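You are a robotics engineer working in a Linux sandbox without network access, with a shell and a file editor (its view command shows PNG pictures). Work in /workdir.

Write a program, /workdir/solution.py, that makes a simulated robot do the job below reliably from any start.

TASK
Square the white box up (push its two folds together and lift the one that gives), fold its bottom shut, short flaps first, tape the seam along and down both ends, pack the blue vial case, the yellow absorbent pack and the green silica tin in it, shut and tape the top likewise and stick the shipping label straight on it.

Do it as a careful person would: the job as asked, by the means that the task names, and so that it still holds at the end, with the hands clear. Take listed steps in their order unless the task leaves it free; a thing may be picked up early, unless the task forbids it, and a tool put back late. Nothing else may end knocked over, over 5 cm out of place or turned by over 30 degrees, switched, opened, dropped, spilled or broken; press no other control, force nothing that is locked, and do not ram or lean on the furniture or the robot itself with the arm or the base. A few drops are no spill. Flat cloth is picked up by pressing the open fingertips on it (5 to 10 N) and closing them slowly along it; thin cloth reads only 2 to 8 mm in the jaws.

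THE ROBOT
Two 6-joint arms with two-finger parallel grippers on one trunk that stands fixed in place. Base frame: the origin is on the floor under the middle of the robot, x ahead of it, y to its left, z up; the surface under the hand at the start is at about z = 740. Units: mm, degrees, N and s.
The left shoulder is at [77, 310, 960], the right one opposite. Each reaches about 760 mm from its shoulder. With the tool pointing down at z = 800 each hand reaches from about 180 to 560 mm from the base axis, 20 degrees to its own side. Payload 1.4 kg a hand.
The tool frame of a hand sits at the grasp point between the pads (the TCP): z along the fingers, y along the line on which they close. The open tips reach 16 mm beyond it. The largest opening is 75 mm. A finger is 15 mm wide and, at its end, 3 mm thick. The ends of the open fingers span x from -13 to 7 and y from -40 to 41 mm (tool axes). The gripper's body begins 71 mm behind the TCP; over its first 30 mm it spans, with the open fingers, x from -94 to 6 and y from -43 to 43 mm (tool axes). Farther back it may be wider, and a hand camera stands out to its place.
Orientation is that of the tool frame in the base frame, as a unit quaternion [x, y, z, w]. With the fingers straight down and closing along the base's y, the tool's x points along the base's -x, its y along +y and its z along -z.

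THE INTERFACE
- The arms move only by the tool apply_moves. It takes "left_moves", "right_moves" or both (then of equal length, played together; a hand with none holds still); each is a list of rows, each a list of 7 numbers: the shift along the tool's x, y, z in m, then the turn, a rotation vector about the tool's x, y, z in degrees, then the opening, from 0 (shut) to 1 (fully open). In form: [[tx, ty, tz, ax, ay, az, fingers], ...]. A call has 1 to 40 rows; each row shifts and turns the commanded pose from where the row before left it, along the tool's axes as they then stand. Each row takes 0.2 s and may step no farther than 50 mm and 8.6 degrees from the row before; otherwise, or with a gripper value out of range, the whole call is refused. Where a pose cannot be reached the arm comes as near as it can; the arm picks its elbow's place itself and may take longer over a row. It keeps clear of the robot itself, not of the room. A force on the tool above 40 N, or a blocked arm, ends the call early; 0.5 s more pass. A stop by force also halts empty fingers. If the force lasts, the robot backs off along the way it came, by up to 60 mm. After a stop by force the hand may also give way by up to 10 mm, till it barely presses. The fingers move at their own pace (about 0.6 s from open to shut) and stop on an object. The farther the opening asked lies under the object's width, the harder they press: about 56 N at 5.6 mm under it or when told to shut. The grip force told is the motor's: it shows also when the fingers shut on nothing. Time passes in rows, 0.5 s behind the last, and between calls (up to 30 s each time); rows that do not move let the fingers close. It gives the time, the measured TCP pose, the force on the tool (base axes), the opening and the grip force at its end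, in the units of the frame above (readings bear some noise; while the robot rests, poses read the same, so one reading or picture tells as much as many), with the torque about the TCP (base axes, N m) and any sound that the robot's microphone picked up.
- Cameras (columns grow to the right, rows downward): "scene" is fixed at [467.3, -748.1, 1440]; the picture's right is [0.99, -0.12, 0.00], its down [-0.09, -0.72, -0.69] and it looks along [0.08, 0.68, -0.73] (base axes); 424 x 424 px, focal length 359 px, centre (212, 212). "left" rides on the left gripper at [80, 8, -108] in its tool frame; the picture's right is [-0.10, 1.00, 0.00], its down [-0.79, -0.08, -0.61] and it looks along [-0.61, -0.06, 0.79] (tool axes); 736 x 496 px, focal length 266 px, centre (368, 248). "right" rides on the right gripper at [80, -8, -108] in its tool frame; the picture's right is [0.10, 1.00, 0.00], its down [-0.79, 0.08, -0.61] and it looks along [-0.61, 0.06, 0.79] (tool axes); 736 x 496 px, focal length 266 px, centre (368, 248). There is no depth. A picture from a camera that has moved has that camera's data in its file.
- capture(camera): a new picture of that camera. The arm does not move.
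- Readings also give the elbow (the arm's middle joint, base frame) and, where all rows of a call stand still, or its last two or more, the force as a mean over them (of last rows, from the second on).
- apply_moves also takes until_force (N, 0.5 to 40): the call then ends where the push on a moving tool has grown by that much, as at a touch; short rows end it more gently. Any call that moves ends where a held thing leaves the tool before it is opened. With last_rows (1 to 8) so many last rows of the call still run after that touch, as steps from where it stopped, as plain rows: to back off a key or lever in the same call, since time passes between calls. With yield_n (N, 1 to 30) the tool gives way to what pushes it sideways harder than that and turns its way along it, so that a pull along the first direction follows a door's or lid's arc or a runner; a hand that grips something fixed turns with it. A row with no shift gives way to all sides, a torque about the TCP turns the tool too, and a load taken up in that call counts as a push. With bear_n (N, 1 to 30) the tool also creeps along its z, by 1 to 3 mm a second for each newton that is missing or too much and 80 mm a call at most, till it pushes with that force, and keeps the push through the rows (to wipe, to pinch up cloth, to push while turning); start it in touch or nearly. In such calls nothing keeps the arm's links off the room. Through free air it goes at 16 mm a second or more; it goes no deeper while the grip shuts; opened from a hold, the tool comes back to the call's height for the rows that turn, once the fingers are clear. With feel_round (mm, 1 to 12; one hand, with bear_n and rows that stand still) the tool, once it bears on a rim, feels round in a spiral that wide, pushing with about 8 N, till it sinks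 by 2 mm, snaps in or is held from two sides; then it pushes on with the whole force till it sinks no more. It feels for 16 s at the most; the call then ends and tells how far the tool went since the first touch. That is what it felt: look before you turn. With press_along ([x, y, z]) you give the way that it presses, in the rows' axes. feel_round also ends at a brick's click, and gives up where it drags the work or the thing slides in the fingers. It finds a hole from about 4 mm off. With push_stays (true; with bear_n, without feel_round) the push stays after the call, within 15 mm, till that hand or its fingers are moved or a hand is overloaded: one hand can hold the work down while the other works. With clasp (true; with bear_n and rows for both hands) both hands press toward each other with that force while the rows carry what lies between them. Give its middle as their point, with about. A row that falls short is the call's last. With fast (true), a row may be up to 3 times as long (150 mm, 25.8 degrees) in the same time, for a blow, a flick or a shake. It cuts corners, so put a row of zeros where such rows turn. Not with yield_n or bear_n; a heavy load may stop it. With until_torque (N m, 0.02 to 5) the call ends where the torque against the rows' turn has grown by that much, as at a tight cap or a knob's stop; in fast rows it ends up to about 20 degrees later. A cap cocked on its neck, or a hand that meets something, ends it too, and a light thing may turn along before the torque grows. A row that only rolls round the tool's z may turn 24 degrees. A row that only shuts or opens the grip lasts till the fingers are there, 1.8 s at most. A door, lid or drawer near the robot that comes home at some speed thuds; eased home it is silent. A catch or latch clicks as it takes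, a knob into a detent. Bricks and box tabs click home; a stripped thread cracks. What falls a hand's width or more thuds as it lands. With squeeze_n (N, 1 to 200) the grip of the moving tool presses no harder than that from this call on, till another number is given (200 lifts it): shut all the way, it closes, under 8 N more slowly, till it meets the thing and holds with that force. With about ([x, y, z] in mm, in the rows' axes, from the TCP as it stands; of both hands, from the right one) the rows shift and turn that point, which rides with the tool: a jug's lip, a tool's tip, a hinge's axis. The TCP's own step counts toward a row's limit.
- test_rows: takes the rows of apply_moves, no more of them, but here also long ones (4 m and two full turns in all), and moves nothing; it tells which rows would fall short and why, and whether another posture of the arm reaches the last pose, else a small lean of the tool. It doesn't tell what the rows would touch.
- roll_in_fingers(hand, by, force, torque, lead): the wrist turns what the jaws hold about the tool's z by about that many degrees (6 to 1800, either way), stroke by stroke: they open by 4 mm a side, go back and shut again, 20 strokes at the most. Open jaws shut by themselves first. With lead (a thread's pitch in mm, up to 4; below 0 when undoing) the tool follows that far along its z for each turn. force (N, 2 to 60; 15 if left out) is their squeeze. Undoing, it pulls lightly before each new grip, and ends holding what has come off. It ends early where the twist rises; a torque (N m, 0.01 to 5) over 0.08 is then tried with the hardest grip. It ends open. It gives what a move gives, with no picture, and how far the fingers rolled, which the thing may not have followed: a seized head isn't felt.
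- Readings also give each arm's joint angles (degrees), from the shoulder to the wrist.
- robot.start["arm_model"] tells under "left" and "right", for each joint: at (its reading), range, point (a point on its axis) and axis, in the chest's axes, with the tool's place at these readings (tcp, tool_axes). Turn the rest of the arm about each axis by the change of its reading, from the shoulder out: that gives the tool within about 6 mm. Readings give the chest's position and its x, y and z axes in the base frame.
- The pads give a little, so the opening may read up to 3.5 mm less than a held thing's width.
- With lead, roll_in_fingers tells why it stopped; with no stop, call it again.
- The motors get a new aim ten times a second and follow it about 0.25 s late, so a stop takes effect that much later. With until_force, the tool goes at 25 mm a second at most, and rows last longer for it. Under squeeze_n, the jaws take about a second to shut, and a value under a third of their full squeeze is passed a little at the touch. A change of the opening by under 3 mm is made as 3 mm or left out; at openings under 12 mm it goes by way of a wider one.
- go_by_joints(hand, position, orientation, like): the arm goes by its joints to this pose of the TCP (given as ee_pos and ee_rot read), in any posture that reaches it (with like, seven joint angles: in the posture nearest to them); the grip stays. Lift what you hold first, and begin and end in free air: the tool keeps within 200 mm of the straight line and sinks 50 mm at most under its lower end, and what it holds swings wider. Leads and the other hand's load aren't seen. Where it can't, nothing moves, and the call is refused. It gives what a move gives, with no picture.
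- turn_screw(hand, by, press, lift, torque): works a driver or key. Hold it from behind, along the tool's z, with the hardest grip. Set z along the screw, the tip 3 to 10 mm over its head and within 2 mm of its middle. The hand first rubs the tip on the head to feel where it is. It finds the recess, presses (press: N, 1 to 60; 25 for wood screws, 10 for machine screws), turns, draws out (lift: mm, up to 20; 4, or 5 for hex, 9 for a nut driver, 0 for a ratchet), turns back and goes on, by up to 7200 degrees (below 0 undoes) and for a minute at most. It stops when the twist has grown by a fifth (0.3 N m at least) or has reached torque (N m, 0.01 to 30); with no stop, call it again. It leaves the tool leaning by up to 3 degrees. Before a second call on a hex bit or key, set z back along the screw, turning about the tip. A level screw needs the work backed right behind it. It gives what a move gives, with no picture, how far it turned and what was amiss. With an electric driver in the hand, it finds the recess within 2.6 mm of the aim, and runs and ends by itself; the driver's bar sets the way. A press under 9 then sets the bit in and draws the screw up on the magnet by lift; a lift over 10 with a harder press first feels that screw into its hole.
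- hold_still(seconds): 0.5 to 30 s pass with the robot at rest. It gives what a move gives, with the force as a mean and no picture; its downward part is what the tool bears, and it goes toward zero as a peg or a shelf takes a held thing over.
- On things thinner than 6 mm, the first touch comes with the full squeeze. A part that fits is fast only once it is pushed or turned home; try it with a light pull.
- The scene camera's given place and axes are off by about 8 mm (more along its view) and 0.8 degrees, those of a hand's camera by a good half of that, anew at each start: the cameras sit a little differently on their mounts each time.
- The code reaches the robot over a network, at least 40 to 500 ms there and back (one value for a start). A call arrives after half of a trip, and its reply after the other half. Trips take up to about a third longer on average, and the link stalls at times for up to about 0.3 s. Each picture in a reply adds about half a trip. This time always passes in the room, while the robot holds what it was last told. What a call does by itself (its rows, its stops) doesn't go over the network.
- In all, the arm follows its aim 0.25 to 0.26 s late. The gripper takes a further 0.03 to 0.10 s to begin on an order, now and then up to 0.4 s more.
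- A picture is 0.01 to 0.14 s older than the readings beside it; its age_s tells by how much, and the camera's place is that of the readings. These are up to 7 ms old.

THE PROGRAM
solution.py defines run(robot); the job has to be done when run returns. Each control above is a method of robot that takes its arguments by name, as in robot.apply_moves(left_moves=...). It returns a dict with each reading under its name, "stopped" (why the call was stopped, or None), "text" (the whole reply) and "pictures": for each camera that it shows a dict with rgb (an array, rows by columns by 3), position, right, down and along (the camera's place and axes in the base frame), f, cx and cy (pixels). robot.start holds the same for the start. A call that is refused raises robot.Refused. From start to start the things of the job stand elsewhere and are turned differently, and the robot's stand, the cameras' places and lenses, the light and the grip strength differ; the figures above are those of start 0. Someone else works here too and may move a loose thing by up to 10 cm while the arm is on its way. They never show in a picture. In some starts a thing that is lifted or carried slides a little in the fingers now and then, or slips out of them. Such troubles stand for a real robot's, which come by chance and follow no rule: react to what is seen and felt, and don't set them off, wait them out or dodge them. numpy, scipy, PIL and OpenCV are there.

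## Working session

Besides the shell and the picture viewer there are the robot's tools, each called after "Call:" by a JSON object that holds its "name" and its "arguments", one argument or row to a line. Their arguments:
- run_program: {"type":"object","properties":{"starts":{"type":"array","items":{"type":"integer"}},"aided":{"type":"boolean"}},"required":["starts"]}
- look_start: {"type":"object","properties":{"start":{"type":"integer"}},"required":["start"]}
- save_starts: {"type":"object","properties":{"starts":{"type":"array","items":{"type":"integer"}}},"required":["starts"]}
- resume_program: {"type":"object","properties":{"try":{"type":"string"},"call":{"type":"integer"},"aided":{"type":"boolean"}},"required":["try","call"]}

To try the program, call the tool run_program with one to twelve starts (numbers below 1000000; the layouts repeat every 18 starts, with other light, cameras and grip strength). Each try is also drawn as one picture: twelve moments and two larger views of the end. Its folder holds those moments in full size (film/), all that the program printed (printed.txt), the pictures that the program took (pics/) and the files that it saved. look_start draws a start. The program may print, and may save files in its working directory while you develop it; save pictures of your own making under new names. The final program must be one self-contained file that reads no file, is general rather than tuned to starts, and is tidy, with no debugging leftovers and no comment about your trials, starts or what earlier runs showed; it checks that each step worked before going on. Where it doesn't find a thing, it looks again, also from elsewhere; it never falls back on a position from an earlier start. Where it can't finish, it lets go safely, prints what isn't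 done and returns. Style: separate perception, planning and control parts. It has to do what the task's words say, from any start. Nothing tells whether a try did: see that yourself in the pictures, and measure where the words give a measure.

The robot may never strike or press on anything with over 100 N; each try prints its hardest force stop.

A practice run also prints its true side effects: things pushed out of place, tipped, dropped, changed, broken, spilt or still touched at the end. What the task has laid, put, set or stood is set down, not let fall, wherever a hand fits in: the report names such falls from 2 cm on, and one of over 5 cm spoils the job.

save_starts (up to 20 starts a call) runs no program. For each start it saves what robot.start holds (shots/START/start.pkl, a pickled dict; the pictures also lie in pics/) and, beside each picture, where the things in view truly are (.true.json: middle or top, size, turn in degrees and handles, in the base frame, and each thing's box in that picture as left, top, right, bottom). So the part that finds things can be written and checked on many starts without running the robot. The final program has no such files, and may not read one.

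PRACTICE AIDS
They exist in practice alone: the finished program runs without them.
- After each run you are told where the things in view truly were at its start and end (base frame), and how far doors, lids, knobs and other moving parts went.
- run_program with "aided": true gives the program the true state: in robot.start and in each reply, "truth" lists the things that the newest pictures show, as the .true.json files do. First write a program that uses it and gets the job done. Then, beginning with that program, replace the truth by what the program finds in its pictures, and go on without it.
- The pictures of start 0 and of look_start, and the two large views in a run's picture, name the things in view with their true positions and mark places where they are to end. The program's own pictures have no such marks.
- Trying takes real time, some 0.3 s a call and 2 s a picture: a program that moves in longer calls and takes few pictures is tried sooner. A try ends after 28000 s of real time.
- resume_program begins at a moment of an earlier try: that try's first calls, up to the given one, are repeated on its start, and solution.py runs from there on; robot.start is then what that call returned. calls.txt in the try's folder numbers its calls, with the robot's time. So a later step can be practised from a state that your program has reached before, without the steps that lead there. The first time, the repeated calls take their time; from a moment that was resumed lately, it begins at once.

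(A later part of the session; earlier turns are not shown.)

```bash
cd /workdir && cat src/e_planning2.py
```

```text
# --- scripts, and how they are fitted to the table ------------------------------------

# The aims of the hands, the model of the thing that they work on, whether the fingers may touch
# it, the model of a thing that the first of the hands carries, and whether the pose is binding.
Pose = namedtuple("Pose", "aims worked touching carried binding")
Plan = namedtuple("Plan", "values place script worst in_the_way")
# An arm's shape: whole, in two parts, and as the robot takes it to be; its shortfalls toward
# its joints' limits and the table, and those toward the things that stand about.
Posture = namedtuple("Posture", "shape fingers rest as_told strain nearness")
# A shortfall is 0 where there is ample room and 10 where there is none left.
AMPLE, BEARABLE = 4.0, 7.5


class Script(dict):
    """Named runs of poses. A hand that has no aim in a pose stays where it is."""

    def add(self, name, worked=None, touching=True, carried=None, **aims):
        self.setdefault(name, []).append(Pose(aims, worked, touching, carried, True))

    def then(self, following):
        """Makes the place at which this script ends suit the one that is to follow."""
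        self["then"] = [pose._replace(binding=False) for pose in following.poses[::2]]
        return self

    @property
    def poses(self):
        aims, poses = {}, []
        for pose in (pose for run in self.values() for pose in run):
            aims = {**pose.aims, **{hand: aim for hand, aim in aims.items() if hand not in pose.aims}}
            poses.append(pose._replace(aims=aims))
        return poses

    @property
    def sweep(self):
        """Balls for all that moves."""
        groups = []
        for pose in self.poses:
            groups += [arm_shape(hand, joints_at(hand, aim.tool), aim.grip) for hand, aim in pose.aims.items()]
            groups += [bulk(model) for model in (pose.worked, pose.carried) if model]
        return balls(*groups)


class Recipe:
    """Writes a script for things from free values: ranges as (least, usual, most), choices as lists."""

    def __init__(self, write, free, station=None, values=()):
        self.write, self.free, self.station, self.values = write, free, station, dict(values)

    def __call__(self, *things, **values):
        usual = {name: free[0] if isinstance(free, list) else free[1] for name, free in self.free.items()}
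        return self.write(*things, **{**usual, **self.values, **values})

    def given(self, **values):
        """The same recipe with these values settled."""
        free = {name: free for name, free in self.free.items() if name not in values}
        return Recipe(self.write, free, self.station, {**self.values, **values})

    def like(self, values):
        """The same recipe with these values as its usual ones."""
        free = {name: (free[0], values[name], free[2]) if isinstance(free, tuple)
                else sorted(free, key=lambda choice: choice != values[name]) for name, free in self.free.items()}
        return Recipe(self.write, free, self.station, self.values)

    def here(self):
        return Recipe(self.write, self.free, None, self.values)


def recipe(station=None, **free):
    """A station holds the ranges of x, y and yaw within which the thing may be shifted first."""
    return lambda write: Recipe(write, free, station)


def bulk(model):
    return balls((model.edges[::2], 2.0), (model.skin[::3], 2.0))


def shortfall(room, wanted):
    return 10 * np.maximum(1 - np.asarray(room) / wanted, 0)


class Planner:
    """Tunes a recipe till its poses are within reach and clear of what stands about."""

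    def __init__(self, bench, offsets, thing, *also_handled):
        self.bench, self.offsets, self.thing, self.also_handled = bench, offsets, thing, also_handled
        handled = [one.name for one in (thing, *also_handled)]
        others = [other for other in bench.things.values() if other.name not in handled]
        groups = [bench.fixtures] + [other.model.blocks for other in others]
        self.names = np.array(["fixtures"] + [other.name for other in others])
        self.blocks = [b for group in groups for b in group]
        self.firsts = np.cumsum([0] + [len(group) for group in groups[:-1]])
        self.already = np.max([self._crowding(one.model) for one in (thing, *also_handled)], axis=0)
        self._postures = {}

    def plan(self, recipe, movable=(), content_with=AMPLE):
        """A plan for the thing where it stands if that will do, and round the movable items if that can be."""
        plan = self._plan_at(recipe, None, movable)
        if plan.worst > content_with and recipe.station:
            shifted = self._plan_at(recipe, recipe.station, movable)
            if shifted.worst < plan.worst - 2 * (plan.worst < BEARABLE):
                plan = shifted
        if plan.worst > BEARABLE:
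            raise NoRoom(f"there is no room to work on the {self.thing.name}")
        return plan

    def _plan_at(self, recipe, station, movable):
        plan = self._tune(recipe, station, movable)
        if plan.worst < BEARABLE and plan.in_the_way:
            around = self._tune(recipe.like(plan.values), station, ())
            if around.worst < AMPLE:
                return around
        return plan

    def _tune(self, recipe, station, movable):
        ranges = {name: free for name, free in recipe.free.items() if isinstance(free, tuple)}
        choices = {name: free for name, free in recipe.free.items() if isinstance(free, list)}
        choices = [dict(zip(choices, chosen)) for chosen in product(*choices.values())]
        low, usual, high = np.array([*ranges.values(), *(station or ())], float).reshape(-1, 3).T
        scale, fixed = (high - low) / 4, ~np.isin(self.names, list(movable))
        low, high = (low - usual) / scale, (high - usual) / scale

        def weigh(steps, chosen):
            numbers = usual + steps * scale
            values = {**dict(zip(ranges, numbers)), **chosen}
            place = level(*numbers[-3:]) if station else None
            script = recipe(self.thing.at(place or self.thing.place), *self.also_handled, **values)
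            own, others = self.shortfalls(script)
            misfit = np.concatenate([own.ravel(), others[:, fixed].ravel()])
            in_the_way = self.names[~fixed & (others.max(0) > AMPLE)].tolist()
            return np.concatenate([misfit, 0.7 * steps]), Plan(values, place, script, misfit.max(), in_the_way)

        def best(starts, count):
            return sorted(starts, key=lambda start: np.linalg.norm(weigh(*start)[0]))[:count]

        def starts():
            yield from best([(0 * usual, chosen) for chosen in choices], 2)
            random = np.random.default_rng(0)
            yield from best([(0.8 * random.uniform(low, high), choices[k % len(choices)])
                             for k in range(5 * len(usual))], 8)

        plans = []
        for steps, chosen in starts():
            if len(usual):
                steps = descend(lambda steps: weigh(steps, chosen)[0], steps, low, high)
            plans.append(weigh(steps, chosen)[1])
            good_enough = min(AMPLE + 0.8 * (len(plans) - 1), BEARABLE - 0.5)
            if min(plan.worst for plan in plans) < good_enough or recipe.station and not station:
                break
        return min(plans, key=lambda plan: plan.worst)

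    def _nearness(self, shape, wanted):
        return shortfall(np.minimum.reduceat(gaps(shape, self.blocks), self.firsts), wanted)

    def _crowding(self, model):
        """How far a thing comes too near to each of the others and, last, to the table's edge."""
        low = model.edges[model.edges[:, 2] < TABLE + 14]
        return np.append(self._nearness(bulk(model), 22), shortfall(self.bench.inset(low).min(initial=99) + 35, 35))

    def _posture(self, hand, aim):
        key = hand, aim.grip, aim.tool.p.tobytes(), aim.tool.R.tobytes(), aim.push.tobytes()
        if key not in self._postures:
            if len(self._postures) > 1000:
                self._postures.clear()
            q, told = joints_at(hand, aim.tool), told_joints(hand, aim, self.offsets[hand])
            shape = arm_shape(hand, q, aim.grip)
            fingers, rest = (Balls(*(part[(shape.radii == 0) == kind] for part in shape)) for kind in (True, False))
            margin = min(joint_margin(q), joint_margin(told) + 1)
            self._postures[key] = Posture(
                shape, fingers, rest, guarded(hand, told, arm_shape(hand, told, aim.grip)),
                shortfall((margin, gaps(rest, [self.bench.table])[0]), (12, 14)), self._nearness(shape, 20))
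        return self._postures[key]

    def shortfalls(self, script):
        """For each pose: those of the hands at their work, and those toward each other thing."""
        own, others = [], []
        for pose in script.poses:
            mine, near = np.zeros(11), np.zeros((4, len(self.names)))
            arms = [self._posture(hand, aim) for hand, aim in pose.aims.items()]
            for k, arm in enumerate(arms):
                mine[4 * k:4 * k + 2], near[k] = arm.strain, arm.nearness
                if pose.worked:
                    mine[4 * k + 2] = shortfall(gaps(arm.rest, pose.worked.blocks).min(), 10)
                    mine[4 * k + 3] = shortfall(gaps(arm.fingers, pose.worked.blocks).min() + 11 * pose.touching, 8)
            if len(arms) == 2:
                room = gap_between(arms[0].as_told, arms[1].as_told)
                mine[8] = shortfall(min(room, gap_between(arms[0].shape, arms[1].shape)) if room < 70 else room, 30)
            if pose.carried:
                near[2] = self._nearness(bulk(pose.carried), 16)
                if len(arms) == 2:
                    mine[9] = shortfall(gaps(arms[1].shape, pose.carried.blocks).min(), 14)
                elif pose.worked and not pose.touching:
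                    mine[9] = shortfall(gaps(bulk(pose.carried), pose.worked.blocks).min(), 25)
            if pose.worked:
                *near[3], mine[10] = np.maximum(self._crowding(pose.worked) - self.already, 0)
            own.append(mine if pose.binding else AMPLE * mine / (mine + 8))
            others.append(near if pose.binding else AMPLE * near / (near + 8))
        return np.array(own), np.vstack(others)

    def free_spot(self, hand, sweep):
        """A place for the thing within easy reach, well away from all else and from a sweep."""
        spots = GRID[::3, ::3].reshape(-1, 3)
        reach = np.linalg.norm((spots - arm_base(hand))[:, :2], axis=1)
        spots = spots[(reach > 260) & (reach < 500) & (self.bench.inset(spots) > 45) & (spots[:, 1] < self.bench.left - 130)]
        reach = np.linalg.norm((spots - arm_base(hand))[:, :2], axis=1)
        low = sweep.centres[:, 2] - sweep.radii < TABLE + 60
        swept = (cdist(spots[:, :2], sweep.centres[low, :2]) - sweep.radii[low]).min(1, initial=999)
        beside = np.array([gaps(balls((spot + UP * 25, 0)), self.blocks).min() for spot in spots])
        worth = (np.minimum(swept, 110) + np.minimum(beside, 100) + 0.25 * np.minimum(SIDE[hand] * spots[:, 1], 450)
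                 - 0.05 * np.linalg.norm(spots - self.thing.place.p, axis=1) - 0.6 * np.maximum(reach - 410, 0))
        size = self.thing.size[0] / 2
        worth[(swept < size + 20) | (beside < size + 20)] = -np.inf
        if np.isinf(worth.max(initial=-np.inf)):
            raise Trouble(f"there is no free place for the {self.thing.name}")
        return spots[worth.argmax()]


def descend(misfit, values, low, high):
    """The values between bounds, sought from the ones given, that make the sum of squared misfits small."""
    now = misfit(values)
    for _ in range(10):
        if np.abs(now).max() < 1.5:
            break
        slopes = np.column_stack([misfit(values + step * 0.05) - now for step in np.eye(len(values))]) / 0.05
        pull = -slopes.T @ now
        slopes[:, ((values <= low) & (pull < 0)) | ((values >= high) & (pull > 0))] = 0
        trials = [np.clip(values - np.linalg.solve(slopes.T @ slopes + damping * np.eye(len(values)), slopes.T @ now),
                          low, high) for damping in (0.3, 5, 60, 800)]
        after, best = min(((misfit(trial), trial) for trial in trials), key=lambda pair: pair[0] @ pair[0])
        gain = now @ now - after @ after
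        if gain > 0:
            values, now = best, after
        if gain < 1 + 0.03 * now @ now:
            break
    return values
```

```bash
cd /workdir && sed -n 1,270p src/e_planning3.py
```

```text
# --- the recipes ----------------------------------------------------------------------

X, Y = EYE[0], EYE[1]
END_WALL = HALF_LENGTH + HALF_CARD


def resting(hand, outward=0.0):
    return Aim(tool_at(hand, mirrored(hand, (outward - 10, -25, 125, 45, 10, 0))), 1.0)


REST = {hand: resting(hand) for hand in HANDS}


def touch(frame, point, R, into, force=0.0, grip=0.0, down=0.0):
    """The fingertips at a point of a frame, leading with the corner that meets the surface first."""
    x, y, _ = np.tanh(4 * into @ R)
    at = vec(9 * x - 3, 3 * y * (grip == 0), 16)
    return Aim(frame @ placing(at, vec(*point), R), grip, frame.R @ into * force - UP * down, at)


def both(aim_of):
    return {hand: aim_of(hand, SIDE[hand]) for hand in HANDS}


def way(start, goal, bow):
    """Places from a start to a goal, on a line that may bow toward the robot or away."""
    return [start.toward(goal, share).shifted(X * bow * sin(180 * share)) for share in (0.25, 0.5, 0.75, 1)]


@recipe(tilt=(0, 14, 40), apart=(60, 110, 150), near=(-40, 10, 60), bow=(-60, 0, 60))
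def dragging(flat, goal, tilt, apart, near, bow):
    """Two fingertips on top of the flat box slide it over the table."""
    def press(place, height, force=0, toward=None):
        def aim(hand, side):
            point = vec(-near, apart * side, 11 + height)
            aim = touch(Frame(), place @ point, leaning(-25 * side, tilt, -25 * side), -UP, force)
            drag = (toward or place) @ point - place @ point
            return aim._replace(push=aim.push + drag / (np.linalg.norm(drag) + 1) * force * 0.6)
        return both(aim)

    script, places = Script(), [flat.place, *way(flat.place, goal, bow)]
    script.add("ready", flat.model, **press(flat.place, 45))
    for force in (0, 5):
        script.add("take", flat.model, **press(flat.place, 0, force))
    for place, toward in zip(places, [*places[1:], goal]):
        script.add("shift", flat.at(place).model, **press(place, 0, 5, toward))
    for height in (0, 45):
        script.add("leave", **press(goal, height))
    return script


@recipe(left_toward=(-110, -50, -10), left_tilt=(20, 45, 70), right_toward=(10, 55, 120), right_tilt=(20, 42, 70),
        left_roll=(-100, 0, 100), right_roll=(-100, 0, 100), follow=(0, 0.5, 1), near=(-25, 0, 25),
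        up=(-15, 10, 30), bow=(-60, 0, 60))
def shifting(carton, goal, left_toward, left_tilt, right_toward, right_tilt, left_roll, right_roll,
             follow, near, up, bow):
    """Two fingertips, one on each end wall, slide the box over the table. They go a little far, as it trails."""
    lean = {"left": (left_toward, left_tilt, left_toward + left_roll),
            "right": (right_toward, right_tilt, right_toward + right_roll)}

    def hold(place, gap, force=0, raised=0):
        middle = (carton.place.yaw + goal.yaw) / 2
        turn = rot_z(follow * (place.yaw - middle) + (middle - 90) / 2 - place.yaw)
        point = vec(0, near, carton.attitude.p[2] + up + raised) - X * up * sin(carton.lean) * sin(carton.tip)
        return both(lambda hand, side: touch(place, point + X * side * (END_WALL + gap),
                                             turn @ leaning(*lean[hand]), -side * X, force))

    script, ahead = Script(), goal.p - carton.place.p
    beyond = Frame(goal.p + 5 * ahead / (np.linalg.norm(ahead) + 3),
                   goal.R @ rot_z(2.5 * np.tanh((goal.yaw - carton.place.yaw) / 3) * (carton.tip != 90)))
    script.add("ready", carton.solid, **hold(carton.place, 28, raised=10))
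    script.add("take", carton.solid, **hold(carton.place, 0))
    for place in (carton.place, *way(carton.place, beyond, bow)):
        script.add("shift", carton.at(place).solid, **hold(place, 0, 8))
    script.add("leave", **hold(beyond, 0))
    script.add("leave", carton.at(goal).solid, **hold(goal, 28, raised=10))
    return script


SLACK, UPPER_LAYER = 8.0, 10.2


def lying(angle):
    """The place of the box in that of the flat box, when its short walls have come up by an angle."""
    return level(0, 75 - HALF_WIDTH * cos(angle), 90, 0)


@recipe(station=((450, 500, 560), (-260, -100, 100), (-25, 0, 25)),
        left_toward=(-115, -90, -50), left_tilt=(20, 28, 36), right_lean=(15, 18, 26), right_forward=(5, 14, 30))
def opening(box, height, left_toward, left_tilt, right_lean, right_forward):
    """One open finger of the right hand pushes its fold toward the other and carries it up by friction.

    It takes the walls well past square, so that they spring back to about square. The fold gives
    only if that finger is on the upper layer alone and the left hand's on the lower one.
    """
    start = 0 if box.name == FLAT else 90 - box.lean
    floor = (box.place @ lying(start).inverse if start else box.place) @ Frame(Y * SLACK)

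    def raised_to(angle):
        return Carton(BOX, floor @ lying(angle), tip=90, lean=90 - angle)

    def stop(force=0, down=6, back=0, raised=0):
        point = (0, 185 + back, raised + 6 * sin(left_tilt))
        return touch(floor, point, leaning(left_toward, left_tilt), -Y, force, down=down)

    def finger(angle, gap, z, push=ZERO):
        R, tip = axes((tan(right_forward), tan(right_lean), -1), (-1, 0.15, 0)), vec(6, -FULL_OPENING / 2, 16)
        point = vec(0, -35 - 150 * cos(angle) - gap, 150 * sin(angle) + z)
        return Aim(floor @ placing(tip, point, R), 1.0, floor.R @ push, tip)

    def fold(angle, force, raised=0):
        return finger(angle, 0, 3.5 + raised, vec(0, cos(angle), -sin(angle)) * force)

    script, away = Script(), SLACK + 14
    script.add("ready", box.model, left=stop(0, 0, 0, 35), right=finger(start, away, 40))
    script.add("sound", box.model, left=stop(0, 0), right=finger(start, away, min(height, 1)))
    script.add("sound", left=stop(), right=finger(start, away, min(height, 1), -4 * UP))
    for gap, force in ((12, 0), (-6, 0), (0, 10 * (start < 15))):
        script.add("take", left=stop(force), right=finger(start, gap, height, Y * force))
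    for angle, force in ((9, 12), (9, 28), (16, 22), (28, 14), (45, 9), (60, 8), (75, 8), (90, 8)):
        if angle > start:
            script.add("lift" if angle < 50 else "raise", left=stop(force * cos(angle)), right=fold(angle, force))
    script.add("clear", raised_to(90).model, left=stop(0, 0, 8, 0))
    script.add("clear", raised_to(90).model, left=stop(0, 0, 20, 40))
    script.add("rest", raised_to(135).model, left=REST["left"])
    for angle, force, raised in ((105, 7, 0), (120, 6, 0), (132, 5, 0), (141, 5, 0), (128, 4, 0), (112, 2, 0),
                                 (96, 0, 0), (84, 0, 12), (84, 0, 40)):
        script.add("over", right=fold(angle, force, raised))
    script.result = raised_to(85)
    return script.then(standing_up(script.result, y=np.clip(script.result.place.p[1], -100, 60)))


@recipe(station=((470, 510, 570), (-170, -20, 130), (65, 90, 115)),
        x=(380, 402, 470), y=(-170, -10, 130), yaw=(62, 90, 118), pitch=(7, 15, 22), last=(14, 19, 27),
        lift=(25, 45, 70), up=(-8, 6, 25), deep=(17, 23, 34))
def standing_up(carton, x, y, yaw, pitch, last, lift, up, deep, sole=1.0):
    """Both hands pinch the short flaps that face the robot and turn that end up.

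    The wrists cannot turn all the way, so the box is rested on an edge, at the height called its sole,
    and the flaps swing in a light grip for the last part.
    """
    grasp = axes((0, sin(pitch), -cos(pitch)), Y)

    def pinch(box, grip, back=0, raised=0, turn=0):
        return both(lambda hand, side: Aim(box.frame.raised(raised) @ Frame(
            (side * HALF_LENGTH - up * sin(box.lean), -up * cos(box.lean), SHORT_HINGE + FLAP - deep + back), rot_x(turn) @ grasp), grip))

    def tipped(tip):
        box = replace(carton, lean=0.0, tip=tip)
        shift = HALF_WIDTH * (1 - cos(tip)) + box.depth * sin(tip)
        return box.at(level(x, y, yaw) @ Frame(Y * shift))

    script = Script()
    script.add("ready", carton.solid, **pinch(carton, 0.6, 68, 15))
    script.add("take", carton.solid, **pinch(carton, 0.6, 55))
    script.add("take", carton.without(*SHORT_FLAPS), False, **pinch(carton, 0.6))
    for share in np.linspace(0, 1, 7):
        box = replace(carton, lean=0.0, tip=90 + (last - 90) * share,
                      place=carton.place.toward(tipped(last).place, share))
        height = lift + (18 - lift) * share
        script.add("turn", box.at(box.place.raised(height)).solid, **pinch(box, 0, raised=height))
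    script.add("rest", **pinch(tipped(last), 0, raised=sole))
    for tip in np.linspace(last, 0, 3)[1:]:
        script.add("swing", tipped(tip).solid, **pinch(tipped(tip), 0, raised=sole - 2, turn=tip - last))
    script.add("leave", tipped(0).solid, **pinch(tipped(0), 0.5, 68, turn=-last - 15))
    script.result = tipped(0)
    return script.then(folding_short(tipped(0)))


FOLDING_STATION = ((380, 425, 470), (-170, -10, 130), (62, 90, 118))
TAPING_STATION = ((460, 497, 535), (-215, -178, -140), (130, 138, 146))
TAPE_END = 54.0
# A flap that has been folded by some angle springs back to about this share of it.
KEPT = 0.42
# The way along each flap's hinge to the robot, for a short flap, or to the left, for a long one.
TOWARD = (-1, 1, 1, -1)


def bending(carton, hand, flap, angle, along, pitch, deep, flipped, outward=0.0):
    """A hand pinches a flap and turns it about its hinge. Pushed instead, the light box would slide or shear."""
    toward = TOWARD[flap]
    pointing = vec(-toward * sin(pitch), 0, -cos(pitch))
    grasp = Frame((toward * along, 0, FLAP - deep), axes(pointing, (1 - 2 * flipped) * toward * np.cross(pointing, Y)))
    script, start, end = Script(), carton.flaps[flap], KEPT * angle

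    def add(name, angle, grip, back=0, **other):
        box = carton.folded(angle, flap)
        script.add(name, box.model if back else box.without(flap), False,
                   **{hand: Aim((box.hinge(flap, angle) @ grasp).backed(back), grip)}, **other)

    add("ready", start, 0.6, 70, **{OTHER[hand]: resting(OTHER[hand], outward)})
    add("take", start, 0.6)
    for step in (*np.linspace(start, angle, 5), (angle + end) / 2, end):
        add("bend", step, 0.0)
    add("bend", end, 0.5)
    add("leave", end, 0.5, 70)
    script.result = carton.expected(end, flap)
    return script


bending_short = recipe(FOLDING_STATION, angle=(36, 42, 50), along=(-45, -10, 25), pitch=(22, 40, 55), deep=(16, 20, 26),
                       flipped=[False])(bending)
bending_long = recipe(angle=(72, 82, 84), along=(78, 88, 92), pitch=(30, 55, 75), deep=(16, 20, 28),
                      outward=(0, 25, 50), flipped=[False, True])(bending)
splaying = recipe(FOLDING_STATION, angle=[-18], along=(0, 60, 92), pitch=(0, 30, 70), deep=(16, 20, 28),
                  outward=(0, 25, 50), flipped=[False, True])(bending)


def on_flap(carton, flap, R, along, angle, force=0, out=HALF_CARD, radius=57):
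    """A fingertip on the outside of a flap, with the tool's axes given in those of the box."""
    hinge = replace(carton, lean=0.0).hinge(flap, angle)
    return touch(hinge, (TOWARD[flap] * along, out, radius), hinge.R.T @ carton.frame.R @ R, -Y, force)


@recipe(station=FOLDING_STATION, forward=(2, 8, 16), near=(-25, -8, 20))
def folding_short(carton, forward, near):
    """Each short flap, already bent, is pushed deep into the box, so that it springs back to about level."""
    def add(name, hands, angle, tilt=32, **how):
        script.add(name, carton.without(*SHORT_FLAPS), **{hand: on_flap(
            carton, HANDS.index(hand), axes((-SIDE[hand] * tan(tilt), -tan(forward), -1), SIDE[hand] * X),
            near, angle, **how) for hand in hands})

    script = Script()
    add("ready", HANDS, 0, out=28, radius=105)
    add("fold", HANDS, 0, out=15)
    for angle, force in ((20, 0), (45, 3), (70, 4), (100, 4), (130, 4)):
        add("fold", HANDS, angle, force=force)
    for hand, (angle, tilt) in product(HANDS, ((145, 20), (160, 8), (170, 7), (160, 8), (145, 20), (130, 35))):
        add("fold", [hand], angle, tilt, force=2)
    for angle, radius in ((100, 57), (60, 57), (30, 110)):
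        add("leave", HANDS, angle, radius=radius)
    script.result = carton.expected(85, *SHORT_FLAPS)
    return script


@recipe(right_along=(-40, -15, 40), right_slant=(-0.1, 0.3, 0.9), right_tilt=(15, 30, 50),
        left_along=(-10, 15, 50), left_slant=(0, 0.15, 0.6), left_tilt=(35, 52, 68))
def folding_long(carton, right_along, right_slant, right_tilt, left_along, left_slant, left_tilt):
    """Both long flaps, already bent, are pushed level. The fingertips leave outward, lest they clasp the rising flaps."""
    right, left = (right_slant, -sin(right_tilt), -cos(right_tilt)), (-sin(left_tilt), left_slant, -cos(left_tilt))

    def add(name, angle, **how):
        script.add(name, carton.folded(max(angle, 35), *LONG_FLAPS).without(*SHORT_FLAPS),
                   right=on_flap(carton, 2, axes(right, Y), right_along, angle, **how),
                   left=on_flap(carton, 3, axes(left, Y), left_along, angle, **how))

    script = Script()
    add("ready", 15, out=20, radius=105)
    for angle, force in ((15, 0), (35, 0), (55, 3), (75, 4), (90, 6), (97, 7)):
        add("fold", angle, force=force)
    for angle, force, radius in ((88, 3, 50), (65, 0, 46), (40, 0, 46), (15, 0, 55)):
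        add("leave", angle, force=force, radius=radius)
    add("leave", 15, out=20, radius=105)
    script.result = carton.expected(46, *LONG_FLAPS)
    return script


@recipe(station=TAPING_STATION, hold_along=(50, 68, 85), hold_tilt=(22, 32, 38), brace_along=(-30, 45, 62),
        brace_toward=(100, 130, 150), brace_tilt=(35, 62, 76), brace_grip=(0.6, 0.8, 1), flip=[0, 180])
def taping(carton, gun, grasp, hold_along, hold_tilt, brace_along, brace_toward, brace_tilt, brace_grip, flip,
           clearance=10):
    """The left hand holds the flaps shut, then steadies the box; the right one rolls the tape on.

    A box that stands on its open flaps is steadied lightly, as it sways under a load.
    """
    script, top, box = Script(), carton.top, replace(carton, flaps=SHUT).solid
    wall = END_WALL + ROLLER_RADIUS
```

```bash
cd /workdir && sed -n 270,514p src/e_planning3.py
```

```text
    def roll(name, along, height, lean, push=ZERO, **left):
        R = axes(Y, (-sin(lean), 0, -cos(lean)))
        place = top @ placing(ROLLER, vec(along, 0, height), R)
        aim = Aim(place @ grasp, 0.0, top.R @ push, grasp.inverse @ ROLLER)
        script.add(name, box, carried=gun.at(place).model, right=aim, **left)

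    def hold(height, force=0, back=0):
        return touch(top, (hold_along + back, 0, height), axes((-sin(hold_tilt), 0, -cos(hold_tilt)), X), -UP, force, 1.0)

    def brace(height, force=0):
        across = -66 + brace_grip * FULL_OPENING / 2 * abs(cos(brace_toward))
        return touch(top, (brace_along, across, height), leaning(brace_toward, brace_tilt, brace_toward + flip),
                     -UP, force, brace_grip)

    # The arm is so soft at the roller that it is led clear past each corner before it presses the other way.
    on_top, pause = ROLLER_RADIUS, -25
    roll("ready", -wall - 40, -25, -2, left=hold(95, back=20))
    for height, force in ((45, 0), (0, 12), (0, 26)):
        script.add("hold", box, left=hold(height, force))
    for along, height, force in ((-wall - 15, -TAPE_END, 0), (-wall, -TAPE_END, 0), (-wall, -TAPE_END, 5), (-wall, -14, 5)):
        roll("wall", along, height, -10, X * force)
    roll("corner", -wall, on_top + clearance, -3, 3 * X)
    roll("corner", 8 - END_WALL, on_top + clearance, -3)
    roll("start", 8 - END_WALL, on_top, -3, -6 * UP)
    roll("start", pause, on_top, 0, -6 * UP)
    for name, aim in (("let go", hold(0)), ("let go", hold(35)), ("swap", brace(35)),
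                      ("brace", brace(0)), ("brace", brace(0, 12))):
        roll(name, pause, on_top, 0, -6 * UP, left=aim)
    for along, lean, force in ((40, 20, 6), (80, 35, 6), (END_WALL - 6, 50, 5), (END_WALL + 6, 55, 2), (wall + 8, 60, 0)):
        roll("finish", along, on_top, lean, -force * UP)
    roll("finish", wall + 8, -8, 60)
    for height in (-8, 6 - TAPE_END):
        roll("finish", wall, height, 60, -5 * X, left=brace(0, 28 if carton.bottom_shut else 17))
    roll("cut", wall, -TAPE_END, 30, -4 * X)
    roll("leave", wall + 20, -TAPE_END, 30)
    roll("leave", wall + 20, 45, 30, left=brace(0))
    script.add("leave", box, left=brace(35))
    return script


@recipe(station=((385, 440, 490), (-170, -10, 130), (62, 90, 118)),
        x=(365, 480, 540), y=(-170, -10, 130), yaw=(65, 90, 115), cant=(8, 12, 15), roll=(12, 25, 42), up=(30, 42, 48))
def laying_down(carton, x, y, yaw, cant, roll, up):
    """The open fingertips clasp the end walls and turn the open end from below toward the robot."""
    fin = vec(0, -cos(roll), -sin(roll))

    def clasp(box, gap, force=0):
        return both(lambda hand, side: touch(
            box.frame, (side * (END_WALL + gap), -up, 0),
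            axes(-side * X * cos(cant) - fin * sin(cant), -fin), -side * X, force, 1.0))

    script, lying = Script(), replace(carton, place=level(x, y, yaw), tip=90.0)
    script.add("ready", carton.solid, **clasp(carton, 25))
    for force in (0, 15):
        script.add("take", carton.solid, **clasp(carton, 0, force))
    for share in np.linspace(0, 1, 7):
        box = replace(carton, place=carton.place.toward(lying.place, share).raised(14), tip=180 - 90 * share)
        script.add("turn", box.solid, **clasp(box, 0, 15))
    for gap, force in ((0, 15), (0, 0), (25, 0)):
        script.add("leave", lying.solid, **clasp(lying, gap, force))
    script.result = lying
    return script.then(standing_up(lying, x=420, y=y))


def grasp_of(point, tilt, flipped=False, turn=0.0):
    """The tool in a thing's frame, pointing down and along its x."""
    return Frame(ZERO, rot_z(turn)) @ Frame(point, axes((sin(tilt), 0, -cos(tilt)), X if flipped else -X))


# The gun can be worked only with this grasp, which is out of reach unless it lies near and at an angle.
WORKING_GRASP = grasp_of((-85.5, HANDLE[1], 21), 15, flipped=True)


def carrying_grasp(tilt):
    return grasp_of((-99.5, HANDLE[1], 21), tilt)


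def add_taking(script, thing, hand, grasp, lift, *beside):
    tool, near, opening = thing.place @ grasp, joined(thing.model, *beside), thing.holding.opening
    script.add("ready", near, **{hand: Aim(tool.backed(75), opening), OTHER[hand]: REST[OTHER[hand]]})
    script.add("near", **{hand: Aim(tool.backed(45), opening)})
    script.add("take", near, **{hand: Aim(tool, opening)})
    script.add("lift", **{hand: Aim(tool.raised(lift), 0.0)})
    script.grasp = grasp


def moving(thing, hand, grasp, goal, lift, *beside):
    script, near = Script(), joined(*beside) if beside else None
    add_taking(script, thing, hand, grasp, lift, *beside)
    for place in way(thing.place.raised(lift), goal.raised(lift), 0):
        script.add("carry", near, False, thing.at(place).model, **{hand: Aim(place @ grasp, 0.0)})
    for back in (0, 75):
        script.add("leave", near, False, **{hand: Aim((goal @ grasp).backed(back), thing.holding.opening)})
    script.result = thing.at(goal)
    return script


def item_grasp(item, tilt, ahead, flipped, end, spin):
    if item.name == TIN:
        return grasp_of((0, 0, item.size[2] - 12), tilt, flipped, spin - item.place.yaw if item.is_round else end)
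    return grasp_of((ahead, 0, item.size[2] - 10), tilt, flipped, end)


@recipe(tilt=(0, 15, 55), spin=(-100, 0, 100), turn=(-90, 0, 90), lift=(12, 20, 120), end=[0, 180], flipped=[False, True])
def setting_aside(item, hand, spot, tilt, spin, turn, lift, end, flipped):
    grasp = item_grasp(item, tilt, 0, flipped, end, spin)
    return moving(item, hand, grasp, level(*spot[:2], item.place.yaw + turn), lift)


@recipe(toward=(-70, 0, 70), tilt=(10, 25, 38), roll=(-100, 0, 100), heading=(-70, 0, 70), distance=(60, 100, 130))
def drawing_in(item, hand, toward, tilt, roll, heading, distance):
    """A fingertip on top of an item that cannot be gripped where it lies slides it toward the arm."""
    x, y, _ = item.place.p - arm_base(hand)
    script, outward = Script(), bearing(y, x)
    R, drag = leaning(outward + toward, tilt, outward + toward + roll), rot_z(outward + heading) @ -X

    def add(name, share, height, force=0, pull=0, **other):
        script.result = item.at(item.place.shifted(drag * distance * share))
        aim = touch(Frame(), script.result.place.p - 8 * drag + UP * (item.size[2] + height), R, -UP, force)
        script.add(name, script.result.model, **{hand: aim._replace(push=aim.push + drag * pull)}, **other)

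    add("ready", 0, 45, **{OTHER[hand]: REST[OTHER[hand]]})
    for share, height, force, pull in ((0, 0, 0, 0), (0, 0, 6, 0), (0.3, 0, 6, 3), (0.65, 0, 6, 3), (1, 0, 6, 3),
                                       (1, 0, 0, 0), (1, 45, 0, 0)):
        add("draw", share, height, force, pull)
    return script


@recipe(x=(400, 520, 640), y=(-560, -420, -250), yaw=(30, 62, 100), lift=(15, 25, 60), tilt=(5, 20, 50))
def parking_gun(gun, x, y, yaw, lift, tilt):
    """The gun is laid down at an angle at which the working grasp is within reach."""
    script = moving(gun, "right", carrying_grasp(tilt), level(x, y, yaw), lift)
    script.update({"next " + name: run for name, run in taking_gun(script.result).items()})
    return script


@recipe(station=((400, 480, 560), (-170, -40, 130), (85, 120, 150)), lift=(20, 40, 60), tilt=(5, 20, 50))
def returning_gun(carton, gun, home, lift, tilt):
    return moving(gun, "right", carrying_grasp(tilt), home, lift, carton.solid)


@recipe()
def taking_gun(gun):
    script = Script()
    add_taking(script, gun, "right", WORKING_GRASP, 60)
    return script


FLOOR = HALF_CARD - SHORT_HINGE


# Where each item lies across the box; the tin lies on the case. All keep to the middle of its
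# length, where the short flaps can swing down past them.
STOWAGE = {CASE: -38, PACK: 38, TIN: -38}


@recipe(station=((360, 420, 480), (-170, 0, 150), (55, 90, 125)),
        tilt=(0, 10, 30), ahead=(-10, 5, 20), along=(-7, 0, 7), cant=(13, 15, 17), spin=(-100, 0, 100),
        end=[0, 180], flipped=[False, True])
def packing(carton, item, hand, base, tilt, ahead, along, cant, spin, end, flipped):
    """An item goes in lengthwise, canted so that the body of the hand stays in the middle of the box."""
    script, width, across = Script(), item.size[1], STOWAGE[item.name]
    grasp = item_grasp(item, tilt, ahead, flipped, end, spin)
    add_taking(script, item, hand, grasp, 60, carton.solid)
    heading = spin - item.place.yaw if item.is_round else end
    R = rot_x(np.sign(across) * cant) @ rot_z(90 + 90 * SIDE[hand] - heading)

    def add(name, height, share, play):
        place = Frame((along, across * share, FLOOR + base + width / 2 * sin(cant) + height), R)
        script.add(name, carton.model, share == 1,
                   **{hand: Aim(carton.frame @ place @ grasp, (width + play) / FULL_OPENING)})

    clear = LONG_HINGE + FLAP + 14 - FLOOR - base
    add("above", clear, 0, 0)
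    for height, share in ((95 - base, 0.45), (50 - base, 1), (0, 1)):
        add("lower", height, share, 0)
    for height, share in ((30, 1), (105 - base, 0.45), (clear, 0)):
        add("leave", height, share, 9)
    return script


@recipe(spin=(-50, 0, 50), nod=(-18, 0, 18), pan=(-24, 0, 24), height=(285, 305, 335), hand=list(HANDS))
def peering(carton, spin, nod, pan, height, hand):
    """A hand's camera looks down into the open box."""
    script, R = Script(), rot_z(spin + 90 - 90 * SIDE[hand]) @ rot_x(nod) @ rot_y(pan) @ DOWN
    tool = Frame(carton.frame @ (UP * height), R) @ camera_mount(hand).inverse
    script.add("ready", carton.solid, False, **{**REST, hand: Aim(tool, 1.0)})
    return script


PINCHING_TIP = vec(-3, 0, 16)


def pitched(grasp, pitch):
    """A grasp of the label, turned down about the fingertips."""
    return placing(PINCHING_TIP, grasp @ PINCHING_TIP, rot_y(pitch) @ grasp.R)


@recipe(swing=(-45, 0, 45), aside=(-15, 0, 15), pitch=(0, 14, 40), flipped=[False, True])
def peeling(feeder, swing, aside, pitch, flipped):
    """The left hand pinches by its faces the end of the label that stands out, and lifts it off the feeder."""
    script, label, opening = Script(), feeder.place @ Frame(LABEL_PLACE), HOLDING[LABEL].opening
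    pinch = vec(LABEL_PINCH - LABEL_SIZE[0] / 2 - 8 * abs(sin(swing)), aside, 0)
    script.grasp = placing(PINCHING_TIP, pinch, rot_z(swing) @ axes(X, Y * (1 - 2 * flipped)))
    tool = label @ pitched(script.grasp, pitch)
    script.add("ready", feeder.model, False, left=Aim(tool.backed(45), opening), right=REST["right"])
    script.add("take", FEEDER_BODY.at(feeder.place), left=Aim(tool, opening))
    for along, height in ((0, 8), (4, 25), (14, 50), (14, 100)):
        script.add("peel", left=Aim(tool.shifted(label.R @ vec(along, 0, height)), 0.0))
    return script


@recipe(station=((420, 490, 560), (-230, -130, 40), (85, 128, 160)), pitch=(20, 23, 34),
        press_toward=(-10, 45, 110), press_tilt=(10, 22, 36), press_roll=(-100, 0, 100), half=[-1, 1])
def labelling(carton, grasp, pitch, press_toward, press_tilt, press_roll, half):
    """The label's hanging end is set on first. The right hand holds it while the left lets go.

    It is then dabbed down all over; rubbing would drag the box along.
    """
    script, box, length = Script(), carton.solid, LABEL_SIZE[0]
    label = carton.top @ Frame((0, half * 30, 0), rot_z(180))

    def lay(height, grip=0.0, back=0):
        nearer = length - np.sqrt(length ** 2 - min(height, 60) ** 2)
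        return Aim(label @ pitched(grasp, pitch).shifted((nearer - back, 0, height + grip * FULL_OPENING / 2)), grip)

    def press(height, force=0, along=22, across=0):
        R = label.R.T @ leaning(press_toward, press_tilt, press_toward + press_roll)
        return touch(label, (along, across, height), R, -UP, force)

    script.add("ready", box, left=lay(105), right=Aim(press(100).tool.backed(60), 0.0))
    for height in (65, 45, 25, 12, 4):
        script.add("lay", box, left=lay(height))
    for height, force in ((30, 0), (0, 0), (0, 8)):
        script.add("press", box, right=press(height, force))
    for height, back in ((4, 0), (4, 0), (4, 35), (40, 70)):
        script.add("let go", box, left=lay(height, 0.2, back))
    script.add("let go", box, right=press(16))
    script.add("away", box, left=REST["left"])
    for along, across in product(np.linspace(-50, 50, 7), (-27, 0, 27)):
        for height, force in ((16, 0), (0, 7), (0, 7), (16, 0), (16, 0)):
            script.add("dab", box, right=press(height, force, along, across))
    script.add("dab", box, right=press(60))
    return script
```

```bash
cd /workdir && cat src/f_control.py src/e_planning.py
```

```text
# ======================================================================================
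# Control
# ======================================================================================

# What a hand carries: the thing as it lay, and the tool's frame in that of the thing.
Load = namedtuple("Load", "thing grasp")


class Arms:
    """Moves both arms by true poses of their tools, allowing for their soft, offset joints."""

    def __init__(self, robot):
        self.robot, self.reply = robot, robot.start
        self.offsets = {hand: np.zeros(6) for hand in HANDS}
        self.load, self.heard = dict.fromkeys(HANDS), ""
        self.aim = {hand: Aim(self.tool(hand), 1.0) for hand in HANDS}
        self.told = {hand: tool_at(hand, self.readings(hand)) for hand in HANDS}

    # --- readings ---

    def readings(self, hand):
        j, side = self.reply[hand + "_joint angles"], -SIDE[hand]
        return vec(side * j[0], j[1], j[3], j[4], side * (j[5] - 90), side * j[6])

    def joints(self, hand):
        return self.readings(hand) + self.offsets[hand]

    def tool(self, hand):
        return tool_at(hand, self.joints(hand))

    def width(self, hand):
        return self.reply[hand + "_grip_width"]

    def lag(self, hand):
        """How far the working point of a hand is from its aim."""
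        aim = self.aim[hand]
        return np.linalg.norm(self.tool(hand) @ aim.at - aim.tool @ aim.at)

    def borne(self):
        """The upward force on both hands together, as the motors tell it."""
        return sum(self.reply[hand + "_force"][2] for hand in HANDS)

    def pushing(self, hand, at=FINGERTIP):
        """The force that the hand exerts, judged by how far its joints give."""
        give = np.radians(joints_at(hand, self.told[hand]) - self.readings(hand))
        trust = 1 / vec(1.2, 1.2, 1.2, 0.1, 0.1, 0.08)
        levers = jacobian(hand, self.joints(hand), self.tool(hand) @ at).T
        return np.linalg.lstsq(levers * trust[:, None], JOINT_STIFFNESS * give * trust, rcond=None)[0]

    def shape(self, hand, q=None, grip=None):
        q = self.joints(hand) if q is None else q
        shape = arm_shape(hand, q, self.width(hand) / FULL_OPENING if grip is None else grip)
        if self.load[hand]:
            thing, grasp = self.load[hand]
            shape = balls(shape, carried(tool_at(hand, q) @ grasp.inverse, bulk(thing.form)))
        return shape

    def recalibrate(self, offsets):
        self.offsets = offsets
        for hand in HANDS:
            q = joints_at(hand, self.told[hand]) + offsets[hand]
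            self.aim[hand] = Aim(tool_at(hand, q), self.aim[hand].grip)

    def anchor(self, hand):
        """Makes the robot's own idea of the commanded pose the same as the one kept here."""
        told = self.told[hand]
        self._call(self.robot.go_by_joints, hand=hand, position=told.p.tolist(),
                   orientation=Rotation.from_matrix(told.R).as_quat().tolist(),
                   like=list(self.reply[hand + "_joint angles"]))

    def relax(self, *hands):
        """Makes the hands aim for where they are."""
        for hand in hands:
            self.aim[hand] = Aim(self.tool(hand), self.aim[hand].grip)
            self.told[hand] = tool_at(hand, self.readings(hand))
            with suppress(Trouble):
                self.anchor(hand)

    # --- moves ---

    def move(self, step=30.0, turn=6.0, squeeze=None, **ways):
        """Leads each named hand straight through its aims, in step with the other one."""
        ways = {hand: [as_aim(aim) for aim in (way if isinstance(way, list) else [way])]
                for hand, way in ways.items()}
        tracks = {hand: [self.aim[hand]] for hand in ways}
        for k in range(max(map(len, ways.values()))):
            legs = {hand: (tracks[hand][-1], way[min(k, len(way) - 1)]) for hand, way in ways.items()}
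            count = max(rows_needed(a, b, step, turn) for a, b in legs.values())
            for hand, (a, b) in legs.items():
                tracks[hand] += [between(a, b, (i + 1) / count) for i in range(count)]
        self._play({hand: track[1:] for hand, track in tracks.items()}, {"squeeze_n": squeeze} if squeeze else {})

    def follow(self, poses, step=6.0, turn=3.0, squeeze=None):
        """Goes through the poses of a script."""
        ways = {hand: [self.aim[hand]] for hand in HANDS if any(hand in pose.aims for pose in poses)}
        for pose, (hand, way) in product(poses, ways.items()):
            way.append(pose.aims.get(hand, way[-1]))
        self.move(step, turn, squeeze, **{hand: way[1:] for hand, way in ways.items()})

    def grip(self, squeeze=200, **grips):
        self.move(squeeze=squeeze, **{hand: [self.aim[hand]._replace(grip=grip)] * 2
                                      for hand, grip in grips.items()})

    def withdraw(self, hand):
        """Lets go of whatever is in the fingers, and draws the hand back as far as its joints allow."""
        self.grip(**{hand: min(self.width(hand) + 14, FULL_OPENING) / FULL_OPENING})
        tool = self.aim[hand].tool
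        for away in (tool.backed(80), tool.backed(40).raised(40), tool.raised(50), tool.backed(30)):
            if joint_margin(joints_at(hand, away)) > 3:
                self.move(8, **{hand: away})
                return

    def travel(self, blocks, **goals):
        """Takes each named hand to its aim through free air."""
        goals = {hand: as_aim(goal) for hand, goal in goals.items()}
        goals = {hand: between(self.aim[hand], goal, 1.0) for hand, goal in goals.items()}
        routes = self._routes(blocks, goals)
        for stage in [routes] if self._fit_together(routes, goals) else [[r] for r in routes]:
            count = max(len(way) for _, way in stage)
            self.move(step=45, turn=7.5, **{
                hand: [Aim(tool_at(hand, way[min(k, len(way) - 1)]), goals[hand].grip)
                       for k in range(count)] for hand, way in stage})

    def _routes(self, blocks, goals):
        """The ways of the hands, in an order in which they can be gone one after the other."""
        failure = None
        for order in (list(goals), list(goals)[::-1])[:len(goals)]:
            at, routes = {hand: joints_at(hand, self.aim[hand].tool) for hand in HANDS}, []
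            try:
                for hand in order:
                    goal, other = joints_at(hand, goals[hand].tool), OTHER[hand]
                    if joint_margin(goal) < 0:
                        raise Trouble(f"the {hand} hand cannot reach its goal")
                    grip = goals[hand].grip
                    route = Route(hand, self.offsets[hand], partial(self.shape, hand, grip=grip), blocks,
                                  guarded(other, at[other], self.shape(other, at[other])), at[hand], goal)
                    if route.ends[1][1] < -3:
                        raise Trouble(f"the {hand} hand has no room at its goal")
                    way = route.find()
                    routes.append((hand, np.vstack([joint_line(a, b, 6) for a, b in zip(way, way[1:])])))
                    at[hand] = goal
                return routes
            except Trouble as trouble:
                failure = trouble
        raise failure

    def _fit_together(self, routes, goals):
        if len(routes) < 2:
            return True
        apart = []
        for k in range(max(len(way) for _, way in routes)):
            at = {hand: way[min(k, len(way) - 1)] for hand, way in routes}
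            apart.append(gap_between(*(guarded(hand, q, self.shape(hand, q, goals[hand].grip)) for hand, q in at.items())))
        return min(apart) >= min(2 * TRAVEL_GAP, apart[0], apart[-1])

    def _command(self, hand, aim):
        """The pose to tell the robot for an aim."""
        burden = 0.0
        if self.load[hand]:
            thing, grasp = self.load[hand]
            burden = jacobian(hand, joints_at(hand, aim.tool), (aim.tool @ grasp.inverse).p)[2] * thing.holding.weight
        q = told_joints(hand, aim, self.offsets[hand], burden)
        if joint_margin(q) < 0:
            raise Trouble(f"the {hand} hand cannot reach {aim.tool.p.round()}")
        return tool_at(hand, q)

    def _play(self, tracks, options):
        commands = {hand: [self.told[hand]] + [self._command(hand, aim) for aim in track]
                    for hand, track in tracks.items()}
        count, self.heard = len(next(iter(tracks.values()))), ""
        for first in range(0, count, 40):
            part = range(first, min(first + 40, count))
            rows = {hand + "_moves": [row(*commands[hand][k:k + 2], tracks[hand][k].grip) for k in part]
                    for hand in tracks}
            self._call(self.robot.apply_moves, **rows, **options)
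            for hand in tracks:
                self.aim[hand], self.told[hand] = tracks[hand][part[-1]], commands[hand][part[-1] + 1]
            self.heard += str(self.reply.get("heard") or "")
            stopped = self.reply["stopped"]
            if stopped or "out of reach" in self.reply["text"]:
                self.relax(*tracks)
                raise Trouble(f"a move was stopped: {stopped}" if stopped else "an arm fell short of its aim")

    def _call(self, control, **arguments):
        try:
            self.reply = control(**arguments)
        except self.robot.Refused as refusal:
            raise Trouble(f"the robot refused a move: {refusal}") from refusal


def as_aim(goal):
    return goal if isinstance(goal, Aim) else Aim(goal)


def rows_needed(a, b, step, turn):
    distance, angle = a.tool.apart(b.tool)
    return int(max(1, np.ceil(max(distance / step, angle / turn, np.linalg.norm(b.push - a.push) / 3))))


def between(a, b, share):
    return Aim(a.tool.toward(b.tool, share), a.grip if b.grip is None else b.grip,
               a.push + (b.push - a.push) * share, a.at + (b.at - a.at) * share)


def row(before, after, grip):
    change = before.inverse @ after
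    return [*(change.p / 1000).tolist(), *turn_of(change.R).tolist(), float(grip)]


# ======================================================================================
# Planning
# ======================================================================================

FINGERTIP = vec(0, 0, 15)

# Where a tool is to be, how far its fingers are open (None: as they are), and the force with
# which it is to push at a point of its own.
Aim = namedtuple("Aim", "tool grip push at", defaults=(None, ZERO, FINGERTIP))


def told_joints(hand, aim, offsets, burden=0.0):
    """The joint angles to command so that the tool is at its aim and pushes as it should."""
    q = joints_at(hand, aim.tool)
    torque = burden + (jacobian(hand, q, aim.tool @ aim.at).T @ aim.push if aim.push.any() else 0)
    return q - offsets + np.degrees(torque / JOINT_STIFFNESS)


TRAVEL_GAP = 22.0
JOINT_STEP = 4.0


class Route:
    """Finds a way in joint space for one arm, round blocks and the other arm."""

    def __init__(self, hand, offsets, shape_at, blocks, other_arm, start, goal):
        self.hand, self.offsets, self.shape_at = hand, offsets, shape_at
        self.blocks, self.other_arm = blocks, other_arm
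        self.start, self.goal, self.gap = start, goal, TRAVEL_GAP
        self.ends = [(q, self.clearance(q)) for q in (start, goal)]
        self.margin = min(5.0, joint_margin(start - offsets), joint_margin(goal - offsets)) - 0.1

    def clearance(self, q):
        shape = self.shape_at(q)
        return min(gaps(shape, self.blocks).min(), gap_between(guarded(self.hand, q, shape), self.other_arm))

    def is_free(self, q):
        """Near its two ends the way may lie as close to things as the ends themselves do."""
        needed = min(self.gap, *(gap - 2 + self.gap / 60 * np.abs(q - end).max() for end, gap in self.ends))
        return joint_margin(q - self.offsets) >= self.margin and joint_margin(q) > 0 and self.clearance(q) >= needed

    def is_open(self, a, b):
        return all(self.is_free(q) for q in joint_line(a, b, JOINT_STEP / 2)[::-1])

    def find(self):
        for self.gap, tries in ((TRAVEL_GAP, 300), (TRAVEL_GAP / 2, 1200)):
            way = [self.start, self.goal] if self.is_open(self.start, self.goal) else self._search(tries)
            if way:
                return way
        raise Trouble(f"the {self.hand} arm finds no free way")

    def _search(self, tries):
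        random = np.random.default_rng(0)
        low, high = np.minimum(self.start, self.goal), np.maximum(self.start, self.goal)
        trees = [self._sprout(self.start), self._sprout(self.goal)]
        for attempt in range(tries):
            spread = 25 + attempt / 8
            target = np.clip(random.uniform(low - spread, high + spread), JOINT_LOW, JOINT_HIGH)
            one = self._grow(trees[attempt % 2], target, 8)
            two = self._grow(trees[1 - attempt % 2], one[-1], 200)
            if np.allclose(one[-1], two[-1]):
                way = one + two[-2::-1]
                return self._shorten(way[::-1] if attempt % 2 else way)
        return None

    def _sprout(self, root):
        """A tree whose first branches lead the tool straight up, back and outward."""
        tool, tree = tool_at(self.hand, root), [[root]]
        ways_out = UP, -tool.R[:, 2], vec(0, SIDE[self.hand], 0)
        for direction in (*ways_out, *map(sum, combinations(ways_out, 2))):
            way = [root]
            for distance in range(10, 160, 10):
                q = joints_at(self.hand, tool.shifted(direction * distance))
                if np.abs(q - way[-1]).max() > 3 * JOINT_STEP or not self.is_free(q):
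                    break
                way = way + [q]
                tree.append(way)
        return tree

    def _grow(self, tree, target, steps):
        """A tree is a list of ways from its root; the nearest one is led on toward the target."""
        way = min(tree, key=lambda w: np.linalg.norm(w[-1] - target))
        for q in joint_line(way[-1], target, JOINT_STEP * 0.75)[:steps]:
            if not self.is_free(q):
                break
            way = way + [q]
            tree.append(way)
        return way

    def _shorten(self, way):
        short, at = [way[0]], 0
        while at < len(way) - 1:
            ahead = range(len(way) - 1, at + 1, -2)
            at = next((k for k in ahead if self.is_open(way[at], way[k])), at + 1)
            short.append(way[at])
        return short


def joint_line(a, b, step):
    return np.linspace(a, b, int(np.abs(b - a).max() / step) + 2)[1:]


def mirrored(hand, q):
    """A posture of the left arm, as this arm takes it."""
    side = SIDE[hand]
    return np.asarray(q, float) * vec(side, 1, 1, 1, side, side)


def leaning(toward, by, yaw=0.0):
    """The tool pointing down, turned by yaw, then leant so that it points toward a bearing."""
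    return rot_z(toward) @ rot_y(-by) @ rot_z(yaw - toward) @ DOWN
```

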